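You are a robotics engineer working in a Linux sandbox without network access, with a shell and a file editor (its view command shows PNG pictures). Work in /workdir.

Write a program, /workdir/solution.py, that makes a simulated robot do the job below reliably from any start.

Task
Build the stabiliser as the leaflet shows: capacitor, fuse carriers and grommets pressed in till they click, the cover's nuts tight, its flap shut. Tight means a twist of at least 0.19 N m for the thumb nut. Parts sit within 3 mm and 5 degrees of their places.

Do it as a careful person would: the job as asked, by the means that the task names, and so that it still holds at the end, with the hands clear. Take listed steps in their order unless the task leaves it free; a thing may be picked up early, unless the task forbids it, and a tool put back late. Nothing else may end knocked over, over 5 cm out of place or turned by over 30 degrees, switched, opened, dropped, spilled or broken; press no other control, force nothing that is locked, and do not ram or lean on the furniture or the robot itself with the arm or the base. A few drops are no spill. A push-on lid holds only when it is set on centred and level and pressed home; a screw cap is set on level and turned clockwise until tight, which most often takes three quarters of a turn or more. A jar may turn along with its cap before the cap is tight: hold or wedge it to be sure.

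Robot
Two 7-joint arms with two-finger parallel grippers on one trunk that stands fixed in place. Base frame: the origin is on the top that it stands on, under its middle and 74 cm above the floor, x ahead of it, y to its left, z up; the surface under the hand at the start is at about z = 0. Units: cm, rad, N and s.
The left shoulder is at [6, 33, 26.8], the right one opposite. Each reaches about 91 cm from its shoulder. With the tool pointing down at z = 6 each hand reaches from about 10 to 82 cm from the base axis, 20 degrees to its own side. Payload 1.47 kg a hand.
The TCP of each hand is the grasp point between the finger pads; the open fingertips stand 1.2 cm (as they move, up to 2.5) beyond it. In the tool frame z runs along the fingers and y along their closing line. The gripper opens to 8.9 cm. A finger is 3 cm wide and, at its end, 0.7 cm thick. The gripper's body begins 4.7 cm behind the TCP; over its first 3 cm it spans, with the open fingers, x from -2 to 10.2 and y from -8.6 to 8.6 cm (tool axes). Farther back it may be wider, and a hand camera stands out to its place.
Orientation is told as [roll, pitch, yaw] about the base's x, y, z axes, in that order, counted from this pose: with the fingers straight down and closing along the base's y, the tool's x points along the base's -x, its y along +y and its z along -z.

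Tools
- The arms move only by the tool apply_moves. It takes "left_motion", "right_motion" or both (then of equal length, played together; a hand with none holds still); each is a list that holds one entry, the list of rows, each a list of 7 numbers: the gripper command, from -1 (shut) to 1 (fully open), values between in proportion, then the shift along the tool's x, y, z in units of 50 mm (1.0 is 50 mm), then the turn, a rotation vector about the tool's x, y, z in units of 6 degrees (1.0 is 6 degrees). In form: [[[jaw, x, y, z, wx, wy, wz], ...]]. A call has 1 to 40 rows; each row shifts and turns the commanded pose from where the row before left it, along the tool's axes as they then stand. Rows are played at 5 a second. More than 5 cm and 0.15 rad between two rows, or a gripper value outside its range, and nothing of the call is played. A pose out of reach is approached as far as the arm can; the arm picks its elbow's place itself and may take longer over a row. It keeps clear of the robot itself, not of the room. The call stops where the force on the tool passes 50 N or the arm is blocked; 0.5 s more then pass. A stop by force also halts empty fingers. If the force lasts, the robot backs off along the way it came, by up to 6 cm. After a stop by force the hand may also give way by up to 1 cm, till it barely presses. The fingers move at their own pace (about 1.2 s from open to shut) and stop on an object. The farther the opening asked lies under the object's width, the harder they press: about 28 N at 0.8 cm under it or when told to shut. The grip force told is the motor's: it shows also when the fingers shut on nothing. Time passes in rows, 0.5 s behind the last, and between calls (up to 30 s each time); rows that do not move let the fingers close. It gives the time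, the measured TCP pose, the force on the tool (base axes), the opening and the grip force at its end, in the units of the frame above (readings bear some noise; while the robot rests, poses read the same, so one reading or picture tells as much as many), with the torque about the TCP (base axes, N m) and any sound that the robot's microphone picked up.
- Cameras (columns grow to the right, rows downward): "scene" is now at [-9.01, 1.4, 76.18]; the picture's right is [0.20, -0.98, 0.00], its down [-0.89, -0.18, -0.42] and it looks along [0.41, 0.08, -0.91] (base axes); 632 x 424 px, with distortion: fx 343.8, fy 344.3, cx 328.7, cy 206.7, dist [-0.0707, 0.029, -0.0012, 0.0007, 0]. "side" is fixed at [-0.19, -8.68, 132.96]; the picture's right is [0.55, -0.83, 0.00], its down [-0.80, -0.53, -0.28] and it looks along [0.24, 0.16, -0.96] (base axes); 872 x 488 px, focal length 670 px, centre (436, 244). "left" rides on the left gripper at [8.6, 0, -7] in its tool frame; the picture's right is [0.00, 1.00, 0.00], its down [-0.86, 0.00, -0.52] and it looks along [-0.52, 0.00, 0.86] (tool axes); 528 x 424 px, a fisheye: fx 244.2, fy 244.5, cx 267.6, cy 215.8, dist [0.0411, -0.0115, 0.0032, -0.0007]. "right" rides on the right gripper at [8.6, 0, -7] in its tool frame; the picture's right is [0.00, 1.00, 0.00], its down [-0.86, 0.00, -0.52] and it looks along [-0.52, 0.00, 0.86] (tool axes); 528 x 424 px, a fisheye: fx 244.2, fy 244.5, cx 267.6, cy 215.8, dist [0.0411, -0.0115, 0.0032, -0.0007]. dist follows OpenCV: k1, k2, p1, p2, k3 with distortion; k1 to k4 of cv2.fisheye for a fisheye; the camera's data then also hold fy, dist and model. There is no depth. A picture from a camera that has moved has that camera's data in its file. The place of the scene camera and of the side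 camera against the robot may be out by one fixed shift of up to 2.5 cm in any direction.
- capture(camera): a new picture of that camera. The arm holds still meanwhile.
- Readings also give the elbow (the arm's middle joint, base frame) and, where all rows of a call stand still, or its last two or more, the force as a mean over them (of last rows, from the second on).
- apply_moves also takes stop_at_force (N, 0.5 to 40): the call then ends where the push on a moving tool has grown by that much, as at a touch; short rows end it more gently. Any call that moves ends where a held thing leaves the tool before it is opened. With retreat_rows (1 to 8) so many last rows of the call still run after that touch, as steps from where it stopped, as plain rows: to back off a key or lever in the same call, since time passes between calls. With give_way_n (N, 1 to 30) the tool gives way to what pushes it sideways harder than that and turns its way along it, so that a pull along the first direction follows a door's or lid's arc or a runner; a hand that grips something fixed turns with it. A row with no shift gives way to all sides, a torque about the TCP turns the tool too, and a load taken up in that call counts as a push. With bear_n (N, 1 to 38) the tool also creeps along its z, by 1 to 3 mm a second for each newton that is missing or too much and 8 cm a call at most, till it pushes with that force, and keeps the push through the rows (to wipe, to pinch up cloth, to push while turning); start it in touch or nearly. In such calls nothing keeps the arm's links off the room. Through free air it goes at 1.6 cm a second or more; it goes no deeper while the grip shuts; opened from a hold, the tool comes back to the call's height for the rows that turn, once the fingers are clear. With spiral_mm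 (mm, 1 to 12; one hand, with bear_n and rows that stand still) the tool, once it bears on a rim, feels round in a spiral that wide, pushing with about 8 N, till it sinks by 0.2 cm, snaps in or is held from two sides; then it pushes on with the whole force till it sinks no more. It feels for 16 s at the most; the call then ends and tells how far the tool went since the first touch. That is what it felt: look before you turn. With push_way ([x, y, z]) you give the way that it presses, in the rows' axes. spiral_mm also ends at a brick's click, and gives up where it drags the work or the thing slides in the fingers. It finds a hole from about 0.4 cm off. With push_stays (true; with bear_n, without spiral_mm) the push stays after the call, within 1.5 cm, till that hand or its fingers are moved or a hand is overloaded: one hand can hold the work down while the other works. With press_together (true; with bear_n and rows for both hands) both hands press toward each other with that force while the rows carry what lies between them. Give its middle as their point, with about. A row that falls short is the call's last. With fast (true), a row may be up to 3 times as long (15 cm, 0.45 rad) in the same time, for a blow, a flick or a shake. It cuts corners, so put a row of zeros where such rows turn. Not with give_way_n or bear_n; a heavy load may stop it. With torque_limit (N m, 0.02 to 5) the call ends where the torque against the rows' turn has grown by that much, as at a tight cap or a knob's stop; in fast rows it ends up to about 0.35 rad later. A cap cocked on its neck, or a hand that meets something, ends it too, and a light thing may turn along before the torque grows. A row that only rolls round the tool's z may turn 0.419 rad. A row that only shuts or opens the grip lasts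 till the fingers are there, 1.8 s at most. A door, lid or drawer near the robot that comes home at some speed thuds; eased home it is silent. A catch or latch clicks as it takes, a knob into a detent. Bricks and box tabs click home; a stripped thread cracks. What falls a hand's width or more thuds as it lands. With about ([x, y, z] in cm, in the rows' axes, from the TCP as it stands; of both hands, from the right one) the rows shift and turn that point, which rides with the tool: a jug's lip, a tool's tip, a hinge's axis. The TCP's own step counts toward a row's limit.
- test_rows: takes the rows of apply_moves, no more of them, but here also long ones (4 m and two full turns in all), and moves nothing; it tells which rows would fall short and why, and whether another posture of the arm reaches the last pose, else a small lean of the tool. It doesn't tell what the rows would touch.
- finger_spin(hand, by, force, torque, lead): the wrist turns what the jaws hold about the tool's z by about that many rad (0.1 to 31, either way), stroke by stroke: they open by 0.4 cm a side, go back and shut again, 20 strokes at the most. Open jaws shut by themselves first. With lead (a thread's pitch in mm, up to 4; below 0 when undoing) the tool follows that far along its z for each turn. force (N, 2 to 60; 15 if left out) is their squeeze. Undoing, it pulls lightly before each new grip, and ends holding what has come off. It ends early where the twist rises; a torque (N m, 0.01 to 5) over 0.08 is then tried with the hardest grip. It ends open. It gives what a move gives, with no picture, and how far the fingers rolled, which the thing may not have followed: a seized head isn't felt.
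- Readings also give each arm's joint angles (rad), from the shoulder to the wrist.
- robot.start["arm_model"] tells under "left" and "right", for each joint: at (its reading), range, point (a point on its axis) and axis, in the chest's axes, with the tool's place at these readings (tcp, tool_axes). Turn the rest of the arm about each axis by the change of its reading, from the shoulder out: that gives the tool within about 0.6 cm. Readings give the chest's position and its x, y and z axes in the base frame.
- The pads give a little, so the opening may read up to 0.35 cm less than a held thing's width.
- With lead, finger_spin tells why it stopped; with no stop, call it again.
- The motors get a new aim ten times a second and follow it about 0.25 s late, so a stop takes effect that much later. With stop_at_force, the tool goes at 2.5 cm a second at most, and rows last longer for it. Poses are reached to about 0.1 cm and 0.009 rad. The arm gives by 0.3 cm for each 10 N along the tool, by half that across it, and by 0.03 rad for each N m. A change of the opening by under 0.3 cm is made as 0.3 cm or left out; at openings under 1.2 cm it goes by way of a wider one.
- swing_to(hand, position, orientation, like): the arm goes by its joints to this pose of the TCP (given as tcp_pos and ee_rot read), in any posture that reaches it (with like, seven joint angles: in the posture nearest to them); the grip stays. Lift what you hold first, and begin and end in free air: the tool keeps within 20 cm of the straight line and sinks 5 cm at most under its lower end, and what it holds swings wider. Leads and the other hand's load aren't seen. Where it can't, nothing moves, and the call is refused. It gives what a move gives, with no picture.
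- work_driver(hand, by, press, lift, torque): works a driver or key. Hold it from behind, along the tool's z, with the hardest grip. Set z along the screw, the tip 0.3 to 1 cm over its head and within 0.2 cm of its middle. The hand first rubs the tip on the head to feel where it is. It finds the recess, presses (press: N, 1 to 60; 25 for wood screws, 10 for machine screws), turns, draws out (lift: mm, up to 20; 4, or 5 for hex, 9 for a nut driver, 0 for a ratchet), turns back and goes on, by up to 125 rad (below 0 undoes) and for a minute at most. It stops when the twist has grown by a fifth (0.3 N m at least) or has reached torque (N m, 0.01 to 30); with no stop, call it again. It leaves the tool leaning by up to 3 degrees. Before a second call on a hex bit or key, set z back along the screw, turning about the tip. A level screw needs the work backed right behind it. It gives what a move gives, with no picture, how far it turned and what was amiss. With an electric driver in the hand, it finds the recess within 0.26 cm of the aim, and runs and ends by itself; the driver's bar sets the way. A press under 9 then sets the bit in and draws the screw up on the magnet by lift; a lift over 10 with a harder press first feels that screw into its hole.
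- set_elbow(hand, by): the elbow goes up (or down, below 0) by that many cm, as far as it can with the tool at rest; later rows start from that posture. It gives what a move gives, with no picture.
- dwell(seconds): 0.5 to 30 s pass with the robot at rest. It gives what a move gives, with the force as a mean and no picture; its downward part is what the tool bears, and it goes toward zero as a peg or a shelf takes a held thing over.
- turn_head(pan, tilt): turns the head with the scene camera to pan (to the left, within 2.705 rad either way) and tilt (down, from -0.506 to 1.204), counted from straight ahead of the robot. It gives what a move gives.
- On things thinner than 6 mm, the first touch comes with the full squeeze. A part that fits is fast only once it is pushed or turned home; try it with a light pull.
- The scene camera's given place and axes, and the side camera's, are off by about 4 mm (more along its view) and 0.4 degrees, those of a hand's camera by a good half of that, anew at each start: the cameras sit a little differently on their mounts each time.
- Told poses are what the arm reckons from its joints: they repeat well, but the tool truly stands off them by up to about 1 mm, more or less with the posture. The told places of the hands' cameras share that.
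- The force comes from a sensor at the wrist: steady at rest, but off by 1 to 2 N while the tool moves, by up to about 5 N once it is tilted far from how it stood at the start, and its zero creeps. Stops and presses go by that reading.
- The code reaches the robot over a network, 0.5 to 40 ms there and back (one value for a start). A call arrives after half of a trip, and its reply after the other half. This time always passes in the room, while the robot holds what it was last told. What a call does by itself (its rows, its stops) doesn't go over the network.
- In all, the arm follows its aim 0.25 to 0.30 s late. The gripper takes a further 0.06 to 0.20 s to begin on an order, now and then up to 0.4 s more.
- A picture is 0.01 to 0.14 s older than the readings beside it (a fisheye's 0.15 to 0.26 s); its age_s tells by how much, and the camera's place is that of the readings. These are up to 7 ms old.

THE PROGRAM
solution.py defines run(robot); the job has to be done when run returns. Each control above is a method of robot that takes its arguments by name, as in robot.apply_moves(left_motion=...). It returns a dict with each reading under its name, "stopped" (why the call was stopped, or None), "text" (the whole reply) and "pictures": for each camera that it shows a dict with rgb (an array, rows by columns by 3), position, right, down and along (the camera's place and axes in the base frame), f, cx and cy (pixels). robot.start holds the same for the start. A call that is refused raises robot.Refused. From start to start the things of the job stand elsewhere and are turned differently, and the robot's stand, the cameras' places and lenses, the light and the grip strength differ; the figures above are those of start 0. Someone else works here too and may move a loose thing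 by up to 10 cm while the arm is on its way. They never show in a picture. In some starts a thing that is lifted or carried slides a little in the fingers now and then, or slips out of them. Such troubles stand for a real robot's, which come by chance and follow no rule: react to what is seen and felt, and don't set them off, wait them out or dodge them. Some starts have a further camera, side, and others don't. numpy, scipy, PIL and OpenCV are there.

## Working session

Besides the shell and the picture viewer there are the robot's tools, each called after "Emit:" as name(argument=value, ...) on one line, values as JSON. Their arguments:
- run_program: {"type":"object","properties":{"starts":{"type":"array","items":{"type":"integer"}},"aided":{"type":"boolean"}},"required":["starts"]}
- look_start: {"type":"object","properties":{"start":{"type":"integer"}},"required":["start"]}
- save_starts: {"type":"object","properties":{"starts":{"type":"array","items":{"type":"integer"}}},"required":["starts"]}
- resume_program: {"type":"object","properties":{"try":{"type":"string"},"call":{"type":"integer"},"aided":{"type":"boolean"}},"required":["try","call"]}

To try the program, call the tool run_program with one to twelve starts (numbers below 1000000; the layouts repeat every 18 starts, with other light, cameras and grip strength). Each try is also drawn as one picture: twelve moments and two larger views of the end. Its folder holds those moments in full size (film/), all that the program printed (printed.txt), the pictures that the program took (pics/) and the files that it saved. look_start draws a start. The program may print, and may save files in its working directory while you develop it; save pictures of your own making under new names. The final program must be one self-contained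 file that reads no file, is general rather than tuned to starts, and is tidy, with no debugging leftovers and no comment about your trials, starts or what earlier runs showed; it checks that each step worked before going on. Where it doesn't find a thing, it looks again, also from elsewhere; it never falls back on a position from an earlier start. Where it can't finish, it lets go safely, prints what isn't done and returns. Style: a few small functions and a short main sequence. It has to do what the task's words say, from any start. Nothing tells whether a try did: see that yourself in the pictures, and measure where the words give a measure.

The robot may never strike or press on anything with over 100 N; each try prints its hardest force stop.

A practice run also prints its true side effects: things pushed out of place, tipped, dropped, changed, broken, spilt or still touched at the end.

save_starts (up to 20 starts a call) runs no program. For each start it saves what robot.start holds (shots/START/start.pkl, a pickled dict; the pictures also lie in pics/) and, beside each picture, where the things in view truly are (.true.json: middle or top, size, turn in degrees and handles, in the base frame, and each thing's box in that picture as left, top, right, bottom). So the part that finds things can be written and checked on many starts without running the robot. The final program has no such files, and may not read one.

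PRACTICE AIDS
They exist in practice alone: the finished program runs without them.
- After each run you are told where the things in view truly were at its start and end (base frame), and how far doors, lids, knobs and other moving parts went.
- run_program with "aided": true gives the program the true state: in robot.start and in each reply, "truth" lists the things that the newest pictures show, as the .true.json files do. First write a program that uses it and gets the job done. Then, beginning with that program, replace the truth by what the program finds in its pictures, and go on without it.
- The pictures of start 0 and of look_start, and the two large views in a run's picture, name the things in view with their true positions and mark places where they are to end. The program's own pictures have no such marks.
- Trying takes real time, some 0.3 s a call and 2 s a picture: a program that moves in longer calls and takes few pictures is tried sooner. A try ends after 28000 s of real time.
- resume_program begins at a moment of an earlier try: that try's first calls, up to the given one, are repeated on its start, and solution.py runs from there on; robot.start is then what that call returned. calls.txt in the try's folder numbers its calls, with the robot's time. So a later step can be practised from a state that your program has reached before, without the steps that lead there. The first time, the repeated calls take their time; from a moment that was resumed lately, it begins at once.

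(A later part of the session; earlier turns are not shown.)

View /workdir/runs/034_start3005/film.png

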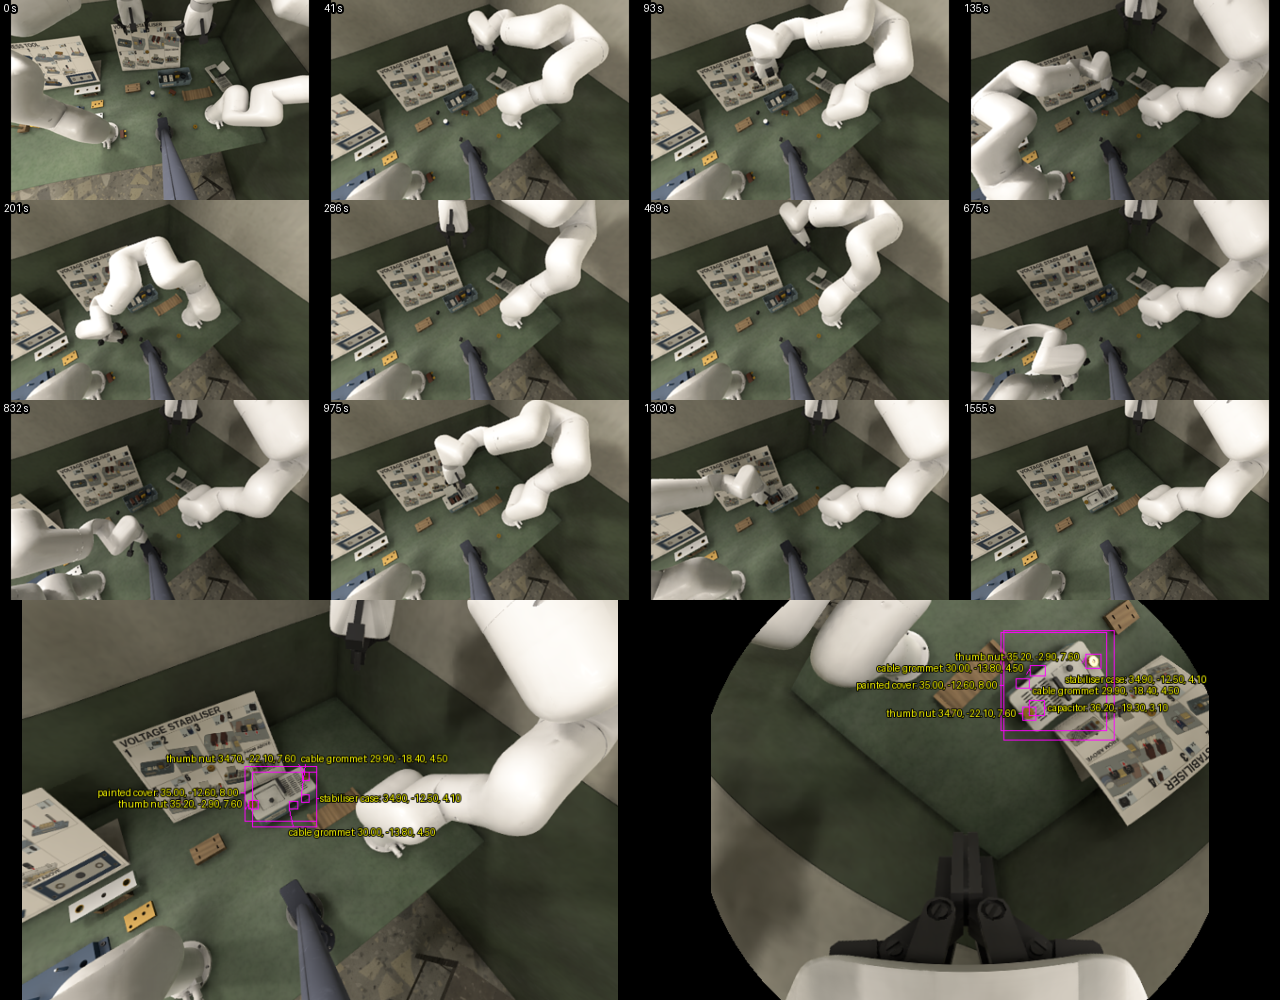

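Emit:
run_program(starts=[3009,3010,3011,3012,3013,3014,3015,3016,3017])

```text
start 3009: the program ran to its end; ended at 1231 s after 463 calls; force stops 0; side effects: none; picture: runs/035_start3009/film.png
truly, at the start (base frame, cm): stabiliser case middle [20.9, 13.0, 4.1], turned -89.0 degrees; painted cover middle [27.8, -34.6, 2.1], turned 144.0 degrees; capacitor middle [32.8, 8.0, 2.3], turned -139.0 degrees; fuse carrier middle [8.6, 21.7, 1.0], turned 160.0 degrees; fuse carrier middle [8.6, 8.8, 1.0], turned -47.0 degrees; cable grommet middle [34.7, 41.5, 1.2], turned 119.0 degrees; cable grommet middle [30.7, 18.1, 1.2], turned 54.0 degrees; thumb nut middle [30.1, -8.6, 0.7], turned -153.0 degrees; thumb nut middle [36.1, -17.1, 0.7], turned 41.0 degrees; leaflet middle [53.4, 16.9, 13.3], turned -89.0 degrees; punch holder middle [35.1, 55.0, 2.8], turned -90.0 degrees; stripper plate middle [25.6, 50.0, 0.5], turned -90.0 degrees; die plate middle [16.6, 50.0, 0.7], turned -90.0 degrees; fuse flap middle [34.2, -34.3, 4.4], turned to 114.1 degrees (shut 0.0, open 110.0)
truly, at the end (base frame, cm): stabiliser case middle [20.9, 13.0, 4.1], turned -90.0 degrees; painted cover middle [21.0, 12.9, 8.0], turned -180.0 degrees; capacitor middle [22.4, 6.2, 3.1], turned -77.0 degrees; fuse carrier middle [21.0, 15.1, 4.1], turned 90.0 degrees; fuse carrier middle [20.9, 19.1, 4.1], turned 90.0 degrees; cable grommet middle [16.1, 11.6, 4.5], turned -90.0 degrees; cable grommet middle [16.1, 7.0, 4.5], turned 90.0 degrees; thumb nut middle [20.9, 22.6, 7.6], turned 117.0 degrees; thumb nut middle [21.0, 3.4, 7.6], turned 7.0 degrees
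truly, parts that move: fuse flap turns from 0 (shut) to 110 (open) degrees: 114.1 at the start, -0 to 115 on the way, -0 at the end

start 3010: the program ran to its end; ended at 1020 s after 370 calls; force stops 0; side effects: none; picture: runs/035_start3010/film.png
truly, at the start (base frame, cm): stabiliser case middle [32.3, 5.6, 4.1], turned 4.0 degrees; painted cover middle [45.4, -29.9, 2.1], turned 52.0 degrees; capacitor middle [27.9, 33.4, 2.3], turned -177.0 degrees; fuse carrier middle [42.4, -4.1, 1.0], turned -77.0 degrees; fuse carrier middle [34.3, 31.8, 1.0], turned 0.0 degrees; cable grommet middle [44.7, 34.9, 1.2], turned -104.0 degrees; cable grommet middle [20.8, 27.7, 1.2], turned 51.0 degrees; thumb nut middle [37.4, -13.9, 0.7], turned 108.0 degrees; thumb nut middle [43.8, -15.3, 0.7], turned 62.0 degrees; punch holder middle [45.1, 55.0, 2.8], turned -90.0 degrees; leaflet middle [64.4, 19.0, 13.3], turned -91.0 degrees; stripper plate middle [35.6, 50.0, 0.5], turned -90.0 degrees; leaflet middle [62.4, 70.0, 13.3], turned -90.0 degrees; die plate middle [26.6, 50.0, 0.7], turned -90.0 degrees
truly, at the end (base frame, cm): stabiliser case middle [32.3, 5.6, 4.1], turned 4.0 degrees; painted cover middle [32.3, 5.5, 8.0], turned -86.0 degrees; capacitor middle [39.0, 7.4, 3.1], turned 171.0 degrees; fuse carrier middle [26.2, 5.2, 4.1], turned 4.0 degrees; fuse carrier middle [30.2, 5.4, 4.2], turned 4.0 degrees; cable grommet middle [38.6, 1.1, 4.5], turned -176.0 degrees; cable grommet middle [34.0, 0.8, 4.5], turned 4.0 degrees; thumb nut middle [41.8, 6.2, 7.6], turned 112.0 degrees; thumb nut middle [22.7, 5.0, 7.6], turned 141.0 degrees
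truly, parts that move: fuse flap turns from 0 (shut) to 110 (open) degrees: 114.1 at the start, -0 to 115 on the way, -0 at the end

start 3011: the program ran to its end; ended at 1334 s after 531 calls; force stops 0; side effects: none; picture: runs/035_start3011/film.png
truly, at the start (base frame, cm): stabiliser case middle [6.5, 14.9, 4.1], turned -164.0 degrees; painted cover middle [38.4, -33.3, 2.8], turned -171.0 degrees; capacitor middle [36.4, -13.3, 2.3], turned -68.0 degrees; fuse carrier middle [35.9, -0.8, 1.0], turned -105.0 degrees; fuse carrier middle [24.3, 18.8, 1.0], turned 4.0 degrees; cable grommet middle [33.4, -3.9, 1.2], turned -4.0 degrees; cable grommet middle [44.5, -1.9, 1.2], turned -75.0 degrees; thumb nut middle [43.0, -31.3, 0.7], turned 147.0 degrees; thumb nut middle [21.5, -45.7, 0.7], turned 156.0 degrees; leaflet middle [59.7, 6.5, 13.3], turned -94.0 degrees; fuse flap middle [41.8, -28.7, 5.9], turned to 105.7 degrees (shut 0.0, open 110.0); punch holder middle [40.1, 40.0, 2.8], turned -90.0 degrees; stripper plate middle [30.6, 35.0, 0.5], turned -90.0 degrees; die plate middle [21.6, 35.0, 0.7], turned -90.0 degrees
truly, at the end (base frame, cm): stabiliser case middle [18.1, 7.0, 4.1], turned 151.0 degrees; painted cover middle [18.0, 7.1, 8.0], turned 60.0 degrees; capacitor middle [11.5, 9.2, 3.1], turned -73.0 degrees; fuse carrier middle [23.4, 4.0, 4.1], turned 151.0 degrees; fuse carrier middle [19.9, 6.0, 4.1], turned 151.0 degrees; cable grommet middle [19.3, 12.0, 4.5], turned -29.0 degrees; cable grommet middle [15.2, 14.2, 4.5], turned 151.0 degrees; thumb nut middle [26.4, 2.3, 7.6], turned 150.0 degrees; thumb nut middle [9.7, 11.7, 7.6], turned 157.0 degrees
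truly, parts that move: fuse flap turns from 0 (shut) to 110 (open) degrees: 105.7 at the start, -0 to 111.3 on the way, -0 at the end

start 3012: the program ran to its end; ended at 1178 s after 431 calls; force stops 0; side effects: none; picture: runs/035_start3012/film.png
truly, at the start (base frame, cm): stabiliser case middle [16.6, -16.2, 4.1], turned 10.0 degrees; painted cover middle [18.0, -49.0, 2.4], turned -114.0 degrees; capacitor middle [37.4, -17.7, 2.3], turned -82.0 degrees; fuse carrier middle [15.3, -2.4, 1.0], turned -120.0 degrees; fuse carrier middle [28.3, 8.7, 1.0], turned 122.0 degrees; cable grommet middle [25.6, 5.7, 1.2], turned 6.0 degrees; cable grommet middle [48.7, -5.8, 1.2], turned 10.0 degrees; thumb nut middle [26.4, -60.3, 0.7], turned 99.0 degrees; thumb nut middle [57.4, -46.0, 0.7], turned -76.0 degrees; leaflet middle [63.4, -15.2, 13.3], turned -96.0 degrees; stripper plate middle [35.6, 20.0, 0.5], turned -90.0 degrees; punch holder middle [45.1, 25.0, 2.8], turned -90.0 degrees; die plate middle [26.6, 20.0, 0.7], turned -90.0 degrees; fuse flap middle [16.3, -42.8, 4.6], turned to 112.8 degrees (shut 0.0, open 110.0)
truly, at the end (base frame, cm): stabiliser case middle [24.1, -19.5, 4.1], turned -58.0 degrees; painted cover middle [24.2, -19.5, 8.0], turned -148.0 degrees; capacitor middle [28.9, -24.5, 3.1], turned 151.0 degrees; fuse carrier middle [20.9, -14.3, 4.1], turned -58.0 degrees; fuse carrier middle [23.0, -17.7, 4.1], turned -58.0 degrees; cable grommet middle [20.7, -23.2, 4.5], turned 122.0 degrees; cable grommet middle [23.1, -27.1, 4.5], turned -58.0 degrees; thumb nut middle [29.2, -27.6, 7.6], turned 143.0 degrees; thumb nut middle [19.0, -11.3, 7.6], turned -83.0 degrees
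truly, parts that move: fuse flap turns from 0 (shut) to 110 (open) degrees: 112.8 at the start, -0 to 115 on the way, -0 at the end

start 3013: the program ran to its end; ended at 973 s after 353 calls; force stops 0; side effects: none; picture: runs/035_start3013/film.png
truly, at the start (base frame, cm): stabiliser case middle [31.2, 0.4, 4.1], turned -102.0 degrees; painted cover middle [47.3, -33.6, 2.1], turned 92.0 degrees; capacitor middle [16.4, 11.5, 2.3], turned -85.0 degrees; fuse carrier middle [24.7, 29.6, 1.0], turned -75.0 degrees; fuse carrier middle [28.0, 14.5, 1.0], turned -129.0 degrees; cable grommet middle [34.8, 27.1, 1.2], turned -28.0 degrees; cable grommet middle [17.0, 21.5, 1.2], turned -102.0 degrees; thumb nut middle [44.3, -9.8, 0.7], turned 75.0 degrees; thumb nut middle [47.2, -15.3, 0.7], turned 37.0 degrees; leaflet middle [63.2, 7.4, 13.3], turned -86.0 degrees; stripper plate middle [35.6, 45.0, 0.5], turned -90.0 degrees; punch holder middle [45.1, 50.0, 2.8], turned -90.0 degrees; die plate middle [26.6, 45.0, 0.7], turned -90.0 degrees
truly, at the end (base frame, cm): stabiliser case middle [31.2, 0.4, 4.1], turned -102.0 degrees; painted cover middle [31.2, 0.4, 8.0], turned 168.0 degrees; capacitor middle [31.1, -6.5, 3.1], turned 138.0 degrees; fuse carrier middle [31.7, 2.5, 4.1], turned 78.0 degrees; fuse carrier middle [32.6, 6.4, 4.1], turned -102.0 degrees; cable grommet middle [25.2, -4.4, 4.5], turned -103.0 degrees; cable grommet middle [26.1, 0.1, 4.5], turned -102.0 degrees; thumb nut middle [29.2, -9.0, 7.6], turned 55.0 degrees; thumb nut middle [33.2, 9.8, 7.6], turned 98.0 degrees
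truly, parts that move: fuse flap turns from 0 (shut) to 110 (open) degrees: 114.1 at the start, -0 to 115 on the way, -0 at the end

start 3014: the program ran to its end; ended at 1088 s after 409 calls; force stops 0; side effects: none; picture: runs/035_start3014/film.png
truly, at the start (base frame, cm): stabiliser case middle [24.3, 1.0, 4.1], turned -10.0 degrees; painted cover middle [54.9, -40.2, 2.1], turned 47.0 degrees; capacitor middle [13.5, -11.7, 2.3], turned -85.0 degrees; fuse carrier middle [36.3, 14.0, 1.0], turned 9.0 degrees; fuse carrier middle [34.7, -13.2, 1.0], turned 13.0 degrees; cable grommet middle [29.0, 14.8, 1.2], turned 129.0 degrees; cable grommet middle [43.1, 30.3, 1.2], turned -134.0 degrees; thumb nut middle [43.4, -15.2, 0.7], turned 150.0 degrees; thumb nut middle [57.9, -33.2, 0.7], turned -171.0 degrees; leaflet middle [60.5, 10.8, 13.3], turned -92.0 degrees; stripper plate middle [35.6, 40.0, 0.5], turned -90.0 degrees; punch holder middle [45.1, 45.0, 2.8], turned -90.0 degrees; die plate middle [26.6, 40.0, 0.7], turned -90.0 degrees
truly, at the end (base frame, cm): stabiliser case middle [32.5, 1.1, 4.1], turned -10.0 degrees; painted cover middle [32.6, 1.1, 8.0], turned -100.0 degrees; capacitor middle [39.4, 1.2, 3.1], turned -64.0 degrees; fuse carrier middle [30.4, 1.5, 4.1], turned 170.0 degrees; fuse carrier middle [26.5, 2.2, 4.1], turned 170.0 degrees; cable grommet middle [33.0, -4.0, 4.5], turned 170.0 degrees; cable grommet middle [37.5, -4.8, 4.5], turned 170.0 degrees; thumb nut middle [23.0, 2.7, 7.6], turned 129.0 degrees; thumb nut middle [41.9, -0.6, 7.6], turned -154.0 degrees
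truly, parts that move: fuse flap turns from 0 (shut) to 110 (open) degrees: 114.1 at the start, -0 to 115 on the way, -0 at the end

start 3015: the program ran to its end; ended at 1159 s after 436 calls; force stops 0; side effects: none; picture: runs/035_start3015/film.png
truly, at the start (base frame, cm): stabiliser case middle [24.0, -0.1, 4.1], turned -118.0 degrees; painted cover middle [46.9, -41.6, 2.1], turned -85.0 degrees; capacitor middle [21.1, 17.0, 2.3], turned -44.0 degrees; fuse carrier middle [34.8, 8.5, 1.8], turned 18.0 degrees; fuse carrier middle [36.8, 3.4, 1.0], turned -170.0 degrees; cable grommet middle [25.1, 24.0, 1.2], turned 86.0 degrees; cable grommet middle [46.7, -1.3, 1.2], turned 34.0 degrees; thumb nut middle [44.5, -40.2, 0.7], turned 142.0 degrees; thumb nut middle [39.5, -12.5, 0.7], turned -146.0 degrees; fuse flap middle [42.5, -36.9, 4.4], turned to 115.0 degrees (shut 0.0, open 110.0); stripper plate middle [35.6, 40.0, 0.5], turned -90.0 degrees; die plate middle [26.6, 40.0, 0.7], turned -90.0 degrees; punch holder middle [45.1, 45.0, 2.8], turned -90.0 degrees; leaflet middle [67.1, 4.8, 13.3], turned -93.0 degrees
truly, at the end (base frame, cm): stabiliser case middle [24.0, -0.1, 4.1], turned -117.0 degrees; painted cover middle [24.0, -0.1, 8.0], turned 153.0 degrees; capacitor middle [22.2, -6.8, 3.1], turned -57.0 degrees; fuse carrier middle [26.8, 5.4, 4.1], turned 63.0 degrees; fuse carrier middle [25.0, 1.7, 4.1], turned -117.0 degrees; cable grommet middle [19.1, 0.9, 4.5], turned 63.0 degrees; cable grommet middle [16.9, -3.2, 4.5], turned 63.0 degrees; thumb nut middle [19.6, -8.6, 7.6], turned -177.0 degrees; thumb nut middle [28.4, 8.4, 7.6], turned -83.0 degrees
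truly, parts that move: fuse flap turns from 0 (shut) to 110 (open) degrees: 115 at the start, -0 to 115 on the way, -0 at the end

start 3016: the program ran to its end; ended at 1102 s after 415 calls; force stops 0; side effects: none; picture: runs/035_start3016/film.png
truly, at the start (base frame, cm): stabiliser case middle [22.4, -5.9, 4.1], turned 42.0 degrees; painted cover middle [25.7, -40.5, 3.1], turned -123.0 degrees; capacitor middle [24.0, 15.6, 2.3], turned -36.0 degrees; fuse carrier middle [47.8, -14.5, 1.0], turned 102.0 degrees; fuse carrier middle [44.2, -18.7, 1.0], turned -138.0 degrees; cable grommet middle [43.2, -11.9, 1.2], turned -1.0 degrees; cable grommet middle [37.6, 21.4, 1.2], turned 109.0 degrees; thumb nut middle [43.9, -27.9, 0.7], turned 108.0 degrees; thumb nut middle [38.0, -10.2, 0.7], turned 167.0 degrees; punch holder middle [45.1, 35.0, 2.8], turned -90.0 degrees; stripper plate middle [35.6, 30.0, 0.5], turned -90.0 degrees; die plate middle [26.6, 30.0, 0.7], turned -90.0 degrees; leaflet middle [64.1, -11.7, 13.3], turned -88.0 degrees; fuse flap middle [25.0, -33.9, 4.7], turned to 115.0 degrees (shut 0.0, open 110.0); leaflet middle [62.5, 50.0, 13.3], turned -90.0 degrees
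truly, at the end (base frame, cm): stabiliser case middle [26.3, -5.7, 4.1], turned 87.0 degrees; painted cover middle [26.2, -5.6, 8.0], turned -3.0 degrees; capacitor middle [25.2, 1.2, 3.1], turned -33.0 degrees; fuse carrier middle [26.0, -11.8, 4.1], turned -93.0 degrees; fuse carrier middle [26.2, -7.8, 4.1], turned -93.0 degrees; cable grommet middle [31.4, 0.1, 4.5], turned 87.0 degrees; cable grommet middle [31.2, -4.5, 4.5], turned 87.0 degrees; thumb nut middle [26.7, 3.9, 7.6], turned 112.0 degrees; thumb nut middle [25.8, -15.3, 7.6], turned 158.0 degrees
truly, parts that move: fuse flap turns from 0 (shut) to 110 (open) degrees: 115 at the start, -0 to 115 on the way, -0 at the end

start 3017: the program ran to its end; ended at 1067 s after 390 calls; force stops 0; side effects: none; picture: runs/035_start3017/film.png
truly, at the start (base frame, cm): stabiliser case middle [31.9, 8.6, 4.1], turned 81.0 degrees; painted cover middle [35.9, -38.8, 3.1], turned 47.0 degrees; capacitor middle [19.8, 14.5, 2.3], turned 110.0 degrees; fuse carrier middle [21.1, -8.0, 1.0], turned -175.0 degrees; fuse carrier middle [30.7, -8.5, 1.0], turned -2.0 degrees; cable grommet middle [16.1, 4.3, 1.2], turned 103.0 degrees; cable grommet middle [17.9, -0.1, 1.2], turned 138.0 degrees; thumb nut middle [44.0, -10.8, 0.7], turned 22.0 degrees; thumb nut middle [43.2, -19.7, 0.7], turned -7.0 degrees; leaflet middle [59.2, 3.8, 13.3], turned -88.0 degrees; fuse flap middle [35.3, -45.4, 4.8], turned to 115.0 degrees (shut 0.0, open 110.0); stripper plate middle [35.6, 40.0, 0.5], turned -90.0 degrees; die plate middle [26.6, 40.0, 0.7], turned -90.0 degrees; punch holder middle [45.1, 45.0, 2.8], turned -90.0 degrees
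truly, at the end (base frame, cm): stabiliser case middle [31.9, 8.5, 4.1], turned 103.0 degrees; painted cover middle [31.9, 8.5, 8.0], turned 14.0 degrees; capacitor middle [28.9, 14.8, 3.1], turned 129.0 degrees; fuse carrier middle [32.4, 6.5, 4.1], turned -77.0 degrees; fuse carrier middle [33.3, 2.6, 4.2], turned 103.0 degrees; cable grommet middle [35.2, 15.5, 4.5], turned 103.0 degrees; cable grommet middle [36.3, 11.0, 4.5], turned 103.0 degrees; thumb nut middle [29.7, 17.9, 7.6], turned 7.0 degrees; thumb nut middle [34.1, -0.8, 7.6], turned 2.0 degrees
truly, parts that move: fuse flap turns from 0 (shut) to 110 (open) degrees: 115 at the start, -0 to 115 on the way, -0 at the end
```

```bash
cd /workdir; for d in runs/035_*; do echo "== $d: $(cat $d/printed.txt | head -5)"; done; cmp solution.py runs/035_start3011/solution.py && cmp solution.py runs/034_start3000/solution.py && echo same; head -c 1500 runs/035_start3011/calls.txt; echo; grep -n "finger_spin" runs/035_start3011/calls.txt | cut -c1-300; cat runs/03[45]_*/calls.txt | grep -i -c "thud\|left the\|heard"
```

```text
== runs/035_start3009: 
== runs/035_start3010: 
== runs/035_start3011: 
== runs/035_start3012: 
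== runs/035_start3013: 
== runs/035_start3014: 
== runs/035_start3015: 
== runs/035_start3016: 
== runs/035_start3017: 
same
1 1.5 s turn_head
2 1.5 s capture
3 3.2 s apply_moves
4 4.6 s apply_moves
5 7.0 s swing_to
6 8.2 s swing_to
7 9.3 s dwell
8 9.3 s capture
9 15.1 s swing_to
10 16.1 s dwell
11 16.1 s capture
12 17.6 s swing_to
13 18.6 s dwell
14 18.6 s capture
15 25.1 s swing_to
16 26.1 s dwell
17 26.1 s capture
18 28.3 s swing_to
19 29.9 s swing_to
20 30.9 s dwell
21 31.0 s capture
22 33.7 s swing_to
23 35.1 s swing_to
24 36.2 s dwell
25 36.2 s capture
26 38.5 s swing_to
27 39.5 s dwell
28 39.5 s capture
29 42.6 s swing_to
30 43.7 s dwell
31 43.7 s capture
32 48.7 s swing_to
33 49.8 s dwell
34 49.8 s capture
35 56.1 s swing_to
36 57.1 s dwell
37 57.2 s capture
38 62.3 s swing_to
39 64.3 s swing_to
40 65.3 s dwell
41 65.3 s capture
42 68.2 s swing_to
43 70.3 s swing_to
44 71.4 s dwell
45 71.4 s capture
46 74.8 s swing_to
47 75.8 s dwell
48 75.8 s capture
49 81.9 s swing_to
50 83.8 s swing_to
51 84.8 s dwell
52 84.8 s capture
53 90.5 s swing_to
54 91.5 s dwell
55 91.5 s capture
56 97.5 s swing_to
57 98.6 s swing_to
58 99.7 s dwell
59 99.7 s capture
60 108.7 s swing_to
61 110.8 s apply_moves
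62 114.3 s apply_moves
63 116.0 s apply_moves
64 117.8 s apply_moves
65 119.5 s apply_moves
66 121.4 s apply_moves
67 122.9 s apply_moves
68 124.5 s apply_moves
69 126.2 s apply_moves
70 127.7 s apply_moves
71 129.5 s apply_moves
72 131.2 s apply_moves
73 133.4 s apply_moves
74 135.4 s swing_to
75 136.8 s swing_to
76 137.9 s dwell
77 137.9 s capture
78 139.7 s swing_to
79 140.7 s dwell
80 140.7 s capture
81 
464:464 931.1 s finger_spin
466:466 993.2 s finger_spin
468:468 1029.2 s finger_spin
513:513 1208.5 s finger_spin
515:515 1271.3 s finger_spin
517:517 1307.7 s finger_spin
0
```

View /workdir/runs/035_start3011/film.png

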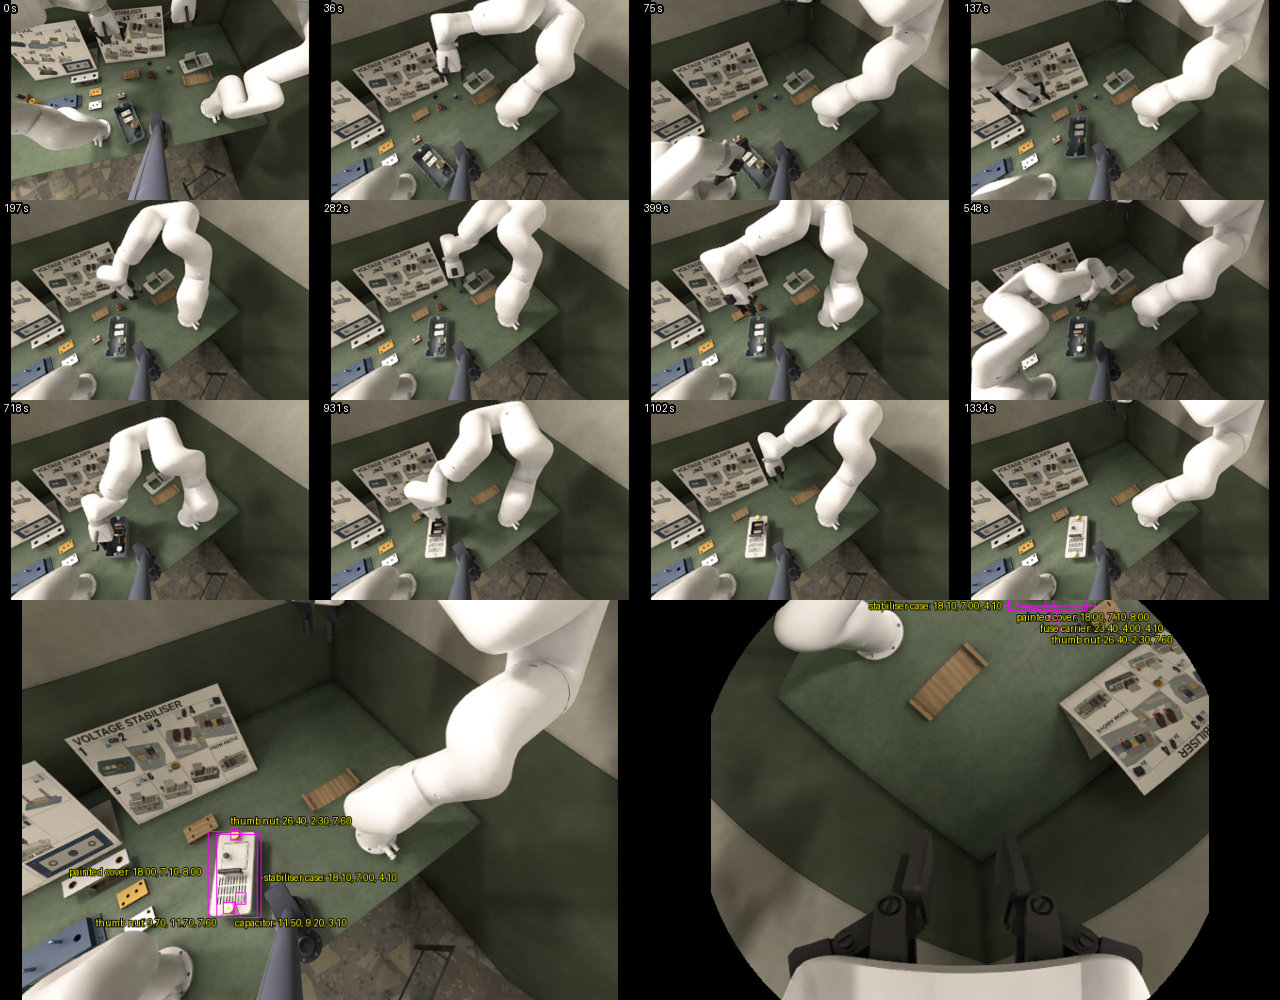

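```bash
cd /workdir && cat src/i_job.py; ls runs/035_start3011/pics | head -20; ls runs/035_start3011/pics | wc -l; cat runs/035_start3011/pics/$(ls runs/035_start3011/pics | grep json | sed -n 10p)
```

```text
# ---------------------------------------------------------------------------- the job

def awkwardness(arms, poses):
    """How hard it is, with the case in these poses, to lean over its end with a fuse carrier and to stand upright on its other seats."""
    jobs = [*(shift(x, 0, 2.3) @ turn("z", 180) @ carrier.holds[5][1][None] for x in FUSES),
            *(shift(x, -4.9, 6.3) @ around(2) @ DOWN for x in NOTCHES), *(shift(x, 0, 9.7) @ around(4) @ DOWN for x in STUDS)]
    return np.max([np.min([access(arm, chain(poses, tools), 4.5)[0].reshape(len(poses), -1).min(1) for arm in arms], 0) for tools in jobs], 0)


def handier_places(arms, pose):
    """Ways along which the case can slide to a handier place, each with its cost. None if it stands well enough.

    After several setbacks it does not stand well if something lies close beside it."""
    room, balls = arms[0].room, Solid(box("any", span(0, 11), span(0, 5.3), (0.5, 2.5))).balls()

    def crowding(poses):
        return np.maximum(5 - room.tree.query(place(poses, balls[:, :3]))[0].min(-1), 0)

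    if awkwardness(arms, pose[None])[0] < 4 and (room.setbacks < 4 or crowding(pose) < 2):
        return []
    steps = np.array([(x, y, 0, 0, 0, angle) for x in range(-8, 25, 4) for y in range(-16, 17, 4) for angle in np.arange(-1.6, 1.7, 0.4)])
    ways = about(pose, [0, 0, 0], steps[:, None] * np.linspace(0, 1, 9)[:, None])
    gaps = room.gap(place(ways, balls[:, :3]), balls[:, 3])
    effort = 0.08 * norm(steps * [1, 1, 0, 0, 0, 10], axis=1) + crowding(ways[:, -1])
    effort[(gaps < min(0.45, gaps[0, 0] - 0.2)).any(1) | (abs(steps).max(1) < 0.1)] = np.inf
    nearest = [k for k in np.argsort(effort)[:250] if np.isfinite(effort[k])]
    costs = effort[nearest] + awkwardness(arms, ways[nearest, -1])
    return [(costs[k], ways[nearest[k]]) for k in np.argsort(costs)[:6] if np.isfinite(costs[k])]


def place_case(arms):
    """Slides the case, by its wall or by the cover's handle, to a handier place if there is need for one."""
    room, unit, plans = arms[0].room, arms[0].room.unit, []
    room.unit = None
    ways, room.unit = handier_places(arms, unit.pose), unit
    holds, opening = np.array([grip for _, grip in unit.kind.holds]), unit.kind.holds[0][0] + 1.4
    for arm, (cost, way) in itertools.product(arms, ways):
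        joints, more = arm.postures(shift(z=RISE) @ way[0] @ holds, *(way[::2, None] @ holds))
        more += access(arm, way[0] @ holds, opening)[0]
        plans += [(cost + more[k], arm, shift(z=RISE) @ way[0] @ grip, joints[k], way @ grip) for k, grip in enumerate(holds)]
    if plans:
        _, arm, _, _, tools = first_of(plans)
        arm.grip(opening)
        if not arm.line(tools[0], pace=0.6, stop_at_force=8):
            raise Trouble("the fingers met something")
        arm.grip(0)
        for tool in tools[1:]:
            if not arm.line(shift(z=0.2) @ tool, pace=0.5, pause=0, stop_at_force=25):
                break
        unit.pose = tool @ inv(tools[0]) @ unit.pose
        release(arm)
        survey(arms)


def press_down(arm, height, force):
    """Presses straight down towards a height, each time harder, until something snaps or the force is reached."""
    for limit in np.linspace(12, force, 6):
        if "snap" not in arm.room.heard:
            arm.line(shift(z=height - 0.5 - 0.04 * limit - arm.pose[2, 3]) @ arm.pose, pace=0.1, pause=3, stop_at_force=limit)


def push_home(arms, top):
    """Presses on a part with the fingertips, which leave room for a wall between them."""
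    unit, tools, plans = arms[0].room.unit, top @ shift(z=fingertip(0.7)) @ around(2) @ DOWN, []
    for arm in arms:
        joints, cost = arm.postures(shift(z=RISE + 2) @ unit.pose @ tools, unit.pose @ tools)
        plans += zip(cost, [arm] * 2, shift(z=RISE + 2) @ unit.pose @ tools, joints, tools)
    _, arm, _, _, tool = first_of(plans)
    arm.grip(0.7)
    locate(unit, [arm.picture()])
    arm.line(shift(z=2.5) @ unit.pose @ tool, pace=0.5, stop_at_force=6)
    press_down(arm, tool[2, 3], 36)
    arm.line(shift(z=RISE + 2) @ arm.pose)


def press_in(arms, kind, seat):
    """Presses a part in until it snaps: in the grip first, and from above if the grip is too weak for it."""
    arm = fetch(arms, kind, seat)
    arm.room.heard = ""
    press_down(arm, offer(arm, seat), 27)
    release(arm)
    for _ in range(2):
        if "snap" not in arm.room.heard:
            push_home(arms, seat @ shift(z=kind.solid.corners[-1, 2]))
    if "snap" not in arm.room.heard:
        raise Trouble(f"the {kind.name} does not snap in")


def inspect(arms):
    """Looks into the case, and keeps as seated only the parts that are still to be seen in their seats."""
    room, views = arms[0].room, look_inside(arms)
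    seated, room.seated, room.unit = room.seated, {}, Thing(case, room.unit.pose)
    views = [view.expect(room.unit) for view in views]
    for name, (kind, seat) in seated.items():
        if shows(views, Thing(kind, room.unit.pose @ seat)) > -0.1:
            room.join(name, kind, seat)


def put_on(arms, kind, seat):
    arm = fetch(arms, kind, seat)
    offer(arm, seat)
    arm.line(shift(z=-0.6) @ arm.pose, pace=0.1, stop_at_force=4)
    release(arm)


def screw_on(arms, kind, seat):
    """Sets a nut on its stud and spins it down the thread until the wrist feels more twist than the job asks for.

    The fingers creep along the nut as they grip it anew, so they are brought level with it between spins."""
    arm = fetch(arms, kind, seat)
    height = offer(arm, seat)
    arm.line(shift(z=-0.8) @ arm.pose, pace=0.07, stop_at_force=3)
    if arm.pose[2, 3] < height:
        raise Trouble("the nut slides over the thread")
    arm.held, home, thread = None, (seat @ kind.holds[0][1])[2, 3], THREAD
    for torque in (0.24, 0.24, 0.24, 0.24, 0.22, 0.21):
        arm.take(arm.robot.finger_spin(hand=arm.side, by=31, force=15, torque=torque, lead=10 * PITCH))
        thread -= PITCH * arm.reply["fingers rolled"] / (2 * np.pi)
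        if arm.width < 2.4:
            raise Trouble("the nut fell off")
        if "rose to the torque" in (arm.reply["stopped"] or "") and thread < THREAD / 3:
            return release(arm)
        arm.line(shift(z=home + max(thread, 0) - arm.pose[2, 3]) @ arm.pose, arm.width, pace=0.1, stop_at_force=4)
    release(arm)
    raise Stuck("the nut does not come tight")


def shut_flap(arms):
    """Tips the flap over with the closed fingers and presses it down until it clicks."""
    unit, plans = arms[0].room.unit, []
    arc = [(3.27 - 4.8 * np.cos(angle), 6.9 + 4.8 * np.sin(angle)) for angle in np.radians([75, 55, 35, 15, 0])]
    track = shift(-6.3, *np.transpose([(8.5, 16.5), (8.5, 11.5), *arc, (-1.5, 6.35)]))
    for arm, roll, lean in itertools.product(arms, (90, -90), (0, 15, 30)):
        path = unit.pose @ track @ turn("x", lean) @ shift(0, 1.5, fingertip(0)) @ turn("z", roll) @ DOWN
        joints, cost = arm.postures(*path[[0, 1, -1], None])
        plans.append((cost[0] + lean / 20, arm, path[0], joints[0], path))
    _, arm, _, _, path = first_of(plans)
    arm.grip(0)
    arm.room.heard = ""
    for pose in path[1:]:
        if not arm.line(pose, pace=0.4, pause=0, stop_at_force=10):
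            break
    arm.line(shift(z=RISE + 2) @ arm.pose)
    if "click" not in arm.room.heard:
        raise Trouble("the flap did not click")


PARTS = {"capacitor": (press_in, capacitor, shift(6.8, 1.4, 0.8)),
         **{f"fuse carrier {k + 1}": (press_in, carrier, shift(x, 0, 2.3)) for k, x in enumerate(FUSES)},
         **{f"grommet {k + 1}": (press_in, grommet, shift(x, -4.9, 3.3)) for k, x in enumerate(NOTCHES)},
         "cover": (put_on, cover, shift(z=5.95)),
         **{f"thumb nut {k + 1}": (screw_on, nut, shift(x, 0, 6.9)) for k, x in enumerate(STUDS)}}


def put_away(arm):
    """Puts the held part back where it came from, or else down on whatever is below."""
    try:
        set_down(arm, arm.source)
    except NoWay:
        arm.line(shift(z=-arm.pose[2, 3]) @ arm.pose, pace=0.4, stop_at_force=4)
        release(arm)


def stand_back(arms):
    """Lifts the hands clear, and sets down whatever they hold."""
    for arm in arms:
        if arm.pose[2, 3] < 16:
            arm.line(shift(z=16 - arm.pose[2, 3]) @ arm.pose, pace=1.2)
        if arm.held:
            put_away(arm)


def get_ready(arms):
    """Maps the table, checks the cameras and puts the case where all its seats can be reached."""
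    room = arms[0].room
    stand_back(arms)
    survey(arms)
    for arm in arms:
        if not arm.calibrated:
            calibrate(arm)
    if room.setbacks % 2 == 0 and (room.setbacks or not room.seated):
        place_case(arms)


def attempt(arms, step, *arguments):
    """Does a step. After any trouble it maps the table anew and starts the step over."""
    room = arms[0].room
    for room.setbacks in range(11):
        try:
            if room.setbacks or not room.views:
                get_ready(arms)
            return step(arms, *arguments)
        except (Trouble, arms[0].robot.Refused) as trouble:
            reason = str(trouble)
    raise Stuck(reason)


def run(robot):
    arms = wake(robot)
    room = arms[0].room
    try:
        while undone := [name for name in PARTS if name not in room.seated]:
            step, kind, seat = PARTS[undone[0]]
            attempt(arms, step, kind, seat)
            room.join(undone[0], kind, seat)
            if room.setbacks and step is press_in:
                attempt(arms, inspect)
        attempt(arms, shut_flap)
    except Stuck as reason:
        print(f"Stopped: {reason}. Not done:", *(f"{name}," for name in PARTS if name not in room.seated), "flap.")
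    for arm in arms:
        with contextlib.suppress(Trouble, robot.Refused):
            stand_back([arm])
    for arm in arms:
        arm.park()
000_left.json
000_left.png
000_right.json
000_right.png
000_scene.json
000_scene.png
000_side.json
000_side.png
002_scene.json
002_scene.png
009_left.json
009_left.png
013_left.json
013_left.png
016_left.json
016_left.png
020_left.json
020_left.png
025_left.json
025_left.png
226
{"position": [41.89, 8.0, 34.03], "right": [-0.8666, -0.499, -0.0014], "down": [-0.4942, 0.858, 0.1401], "along": [-0.0687, 0.1222, -0.9901], "f": 244.2, "cx": 267.6, "cy": 215.8, "fy": 244.5, "dist": [0.0411, -0.0115, 0.0032, -0.0007], "model": "fisheye", "age_s": 0.233}
```

```bash
cd /workdir && cat src/g_look.py; cat src/f_arm.py | sed -n 1,400p | grep -n "leant\|left the\|stopped\|heard" 
```

```text
# ---------------------------------------------------------------------------- looking and finding

SURVEY = {"left": [(28, 10), (40, 34), (22, 28), (12, 10), (42, 8)],
          "right": [(28, -12), (44, -20), (46, -44), (28, -42), (12, -16)]}
# How far a fit may shift and turn things, and a camera on its mount.
FLAT = np.array([1, 1, 0.002, 0.0002, 0.0002, 0.3])
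LOOSE = np.array([1, 1, 0.7, 0.1, 0.1, 0.3])
MOUNT = np.array([0.2, 0.2, 0.3, 0.004, 0.004, 0.004])


def wake(robot):
    """Finds the walls with the head camera and chooses where each arm waits."""
    room = Room()
    arms = [Arm(robot, side, room) for side in ("left", "right")]
    arms[0].other, arms[1].other = arms[::-1]
    robot.turn_head(pan=-0.6, tilt=1.05)
    room.find_walls([View(reply["pictures"]["scene"]) for reply in (robot.start, robot.capture(camera="scene"))], 2.5)
    for arm in arms:
        arm.line(shift(z=max(35 - arm.pose[2, 3], 0)) @ arm.pose, OPEN)
        arm.home = arm.joints
    for arm in arms:
        places = shift(arm.points[0, 0] + np.array([[20], [28]]), arm.points[0, 1] * np.array([1, 1.25]), 50)
        joints, cost = arm.postures(chain(places, around(8), DOWN))
        arm.home = joints[cost.argmin()]
    return arms


def first_of(plans):
    """Carries out the cheapest plan that works. A plan is a cost, an arm, a goal, a posture and whatever else."""
    plans = [plan for plan in plans if np.isfinite(plan[0])]
    costs = np.array([plan[0] + 2 * plan[1].room.whim() for plan in plans])
    for _ in plans[:12]:
        plan = plans[costs.argmin()]
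        with contextlib.suppress(NoWay):
            plan[1].travel(*plan[2:4])
            return plan
        costs += [np.inf if other is plan else (other[1] is plan[1]) / (0.3 + norm(other[3] - plan[3])) for other in plans]
    raise NoWay("no arm can get there")


def look(arms, point, distances=(19, 25, 32), pitches=(0, 12, 23, 34, 45), apart=()):
    """Takes a picture of a point in plain sight: from above, or else from a side unlike those of the views in apart."""
    room, plans = arms[0].room, []
    turned = chain(around(12), turn("y", np.array(pitches)), DOWN)
    sight = (turned @ arms[0].eye @ turn("x", 8))[:, :3, 2]
    sameness = 2 * norm(sight[:, :2], axis=1) * (not apart)
    for view in apart:
        swing = np.arccos(np.clip(sight @ (point - origin(view.pose)) / norm(point - origin(view.pose)), -1, 1))
        roll = np.arccos(np.clip(turned[:, :3, 1] @ view.tool[:3, 1], -1, 1))
        sameness += 4 * np.maximum(0, 0.7 - swing) + 2 * np.maximum(0, 1.5 - roll) - 6 * sight[:, 2] / len(apart)
    for arm, distance in itertools.product(arms, distances):
        eyes, hand = point - distance * sight, arm.hand()
        goals = shift(*(eyes - origin(turned @ arm.eye)).T) @ turned
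        free = np.flatnonzero(room.gap(place(goals, hand[:, :3]), hand[:, 3]) > 1.5)
        if len(free):
            joints, cost = arm.postures(goals[free])
            cost += 0.12 * distance + 3 * room.hides(point, eyes[free]) + sameness[free] + 1.5 * (not arm.other.parked)
            plans += [(cost[k], arm, goals[free[k]], joints[k]) for k in np.argsort(cost)[:4]]
    view = first_of(plans)[1].picture()
    room.carve(view)
    return view


def candidates(room, kind, views, places):
    """How well and where the views show loose things of a kind near these places."""
    for spot in places:
        _, quality, pose = match(kind, best_views(kind, views, spot), spot)[0]
        centre = Thing(kind, pose).centre
        if quality > 0.18 and (kind is cover or not room.in_case(centre)):
            yield quality, centre


def flush_edge(pose, view):
    """A standing grommet's true pose, told from above: its top edge is flush, while the others have a dark groove."""
    def tone(x, y):
        return view.read(view.colour[..., :3], view.project(origin(pose @ shift(x, y, 2.4)))).mean(0) * [1, 3, 3]
    along = np.linspace(-0.5, 0.5, 7)
    middle = min((tone(along, y) for y in (-0.07, 0, 0.07)), key=lambda colour: colour[0])
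    if min(tone(along, y)[0] for y in (-0.42, 0.42)) < middle[0] + 0.14:
        return pose
    top = min((-1, 1), key=lambda end: norm(tone(end * np.array([0.95, 1.05]), 0) - middle))
    return pose @ shift(z=1.2) @ turn("y", 90 * top) @ shift(z=-1.2)


def examine(kind, views, spot):
    """Fits a thing closely: flat on the table unless it clearly lies on something."""
    flat, raised = match(kind, views, spot), match(kind, views, spot, np.arange(0.5, 7 if kind is cover else 3))
    perched = kind is cover or kind is carrier and flat[0][2][2, 2] > 0.9 or raised[0][0] > 1.15 * flat[0][0]
    matches = raised if perched else flat
    fits = [(quality, *refine(kind, pose, views, LOOSE if perched else FLAT))
            for score, quality, pose in matches if score >= 0.85 * matches[0][0]]
    quality, pose, share, _ = max(fits, key=lambda fit: fit[2], default=(0, None, 0, None))
    if quality + share > 0.92:
        return Thing(kind, flush_edge(pose, views[0]) if kind is grommet and pose[2, 2] > 0.7 else pose, perched)


def search_table(arms, kind, spot):
    """Looks for a part near a spot, from two sides. Returns it, or None, and the views."""
    room, distances = arms[0].room, np.array([17, 23, 30]) + 0.7 * kind.size
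    views = [look(arms, spot, distances).expect(room.unit)]
    seen = candidates(room, kind, views, [spot, *(other for other in spots(kind, views, 4) if norm(other - spot) < 12)])
    spot = min(seen, key=lambda sight: norm(sight[1] - spot) - 20 * sight[0], default=(0, spot))[1]
    views.append(look(arms, spot, distances, apart=views).expect(room.unit))
    thing = examine(kind, views, spot)
    return (thing if thing and (kind is cover or not room.in_case(thing.centre)) else None), views


def locate(unit, views):
    """Corrects the pose of the case from pictures."""
    pose, share, _ = refine(unit.kind, unit.pose, views, FLAT, reaches=(9, 6, 3, 2, 2))
    if share < 0.45:
        raise Trouble("the case is not where it was")
    unit.pose = pose


def look_inside(arms):
    """Takes pictures of both halves of the case, and corrects its pose from them."""
    unit = arms[0].room.unit
    views = [look(arms, point, (20, 26)) for point in place(unit.pose, [[-5, 0, 4], [5, 0, 4]])]
    locate(unit, views)
    return views


def search_case(arms, kind):
    """Looks for a part that has fallen into the case or on to it. Returns it, or None, and the views."""
    room, unit = arms[0].room, arms[0].room.unit
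    views = [view.expect(unit) for view in look_inside(arms)]
    for view, (other, seat) in itertools.product(views, room.seated.values()):
        if other is kind:
            view.blank(kind.solid, unit.pose @ seat, 0.3)
    fits = [match(kind, views, spot, ground=unit)[0] for view in views for spot in strays(kind, view)]
    _, quality, pose = max(fits, key=lambda fit: fit[0] * max(fit[1], 0), default=(0, 0, None))
    return (Thing(kind, pose, True) if quality > 0.3 else None), views


def find(arms, kind, near=None):
    """Finds a loose part: near a given spot, or where the survey hints at one, or in the case.

    After a setback the case is searched first, as a part that fell into it may be in the way of its twin."""
    room = arms[0].room
    leads = [(1, near)] if near is not None else list(candidates(room, kind, room.views, spots(kind, room.views, 6)))
    merits = np.array([quality - 0.08 * rank + 0.3 * room.whim() for rank, (quality, _) in enumerate(leads)])
    searches = [functools.partial(search_table, arms, kind, leads[k][1]) for k in np.argsort(-merits)[:3]]
    if kind is not cover:
        searches.insert(0 if room.setbacks % 2 and near is None else (merits > 0.4).sum() or 1, functools.partial(search_case, arms, kind))
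    for search in searches:
        with contextlib.suppress(NoWay):
            thing, views = search()
            if thing:
                room.clear(kind.solid, thing.pose, 0.9)
                return thing, views
    raise Trouble(f"no {kind.name} is to be seen")


def survey(arms):
    """Maps the table from above with both hand cameras, and finds the case on it. After setbacks it looks farther afield."""
    room, views = arms[0].room, []
    kind = room.unit.kind if room.unit else case
    for arm in arms:
        for point in np.array(SURVEY[arm.side]):
            x, y = point + 0.5 * room.whim() * (point - MIDDLE[:2])
            with contextlib.suppress(NoWay):
                views.append(look([arm], np.array([x, max(y, room.right + 12), 0]), (34, 44), (23, 38)))
    room.find_walls(views, 0.5)
    room.redraw(views)
    guesses = [Thing(kind, match(kind, best_views(kind, views, spot), spot)[0][2]) for spot in spots(kind, views, 3)]
    fits = [refine(kind, guess.pose, best_views(kind, views, guess.centre), FLAT) for guess in [*guesses, room.unit] if guess]
    pose, share, _ = max(fits, key=lambda fit: fit[1], default=(None, 0, None))
    if share > 0.33:
        room.unit = Thing(kind, pose)
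    if not room.unit:
        raise Trouble("the case is nowhere to be seen")
    room.clear(kind.solid, room.unit.pose, 1.3)
    for solid in room.fixtures:
        room.clear(solid, np.eye(4), 1)
    for view in views:
        view.expect(room.unit)


def calibrate(arm):
    """Finds how the hand's camera sits on its mount, by looking at the case from three sides."""
    unit, views = arm.room.unit, []
    for _ in range(3):
        views.append(look([arm], unit.centre, (24, 30, 38), apart=views))
    pose, share, mount = refine(unit.kind, unit.pose, views, FLAT, mount=MOUNT, reaches=(8, 6, 3, 2, 2))
    if share < 0.55:
        raise Trouble("the case is not where it was")
    unit.pose, arm.mount, arm.calibrated = pose, arm.mount @ mount, True
39:        self.room.heard += " ".join(line for line in reply["text"].splitlines() if "heard" in line)
44:        if self.held and (self.width < (0.6 if before >= 0.6 else 0.1) or "left the tool" in reply["text"]):
201:                if self.reply["stopped"]:
221:        return not self.reply["stopped"] and "out of reach" not in self.reply["text"]
```

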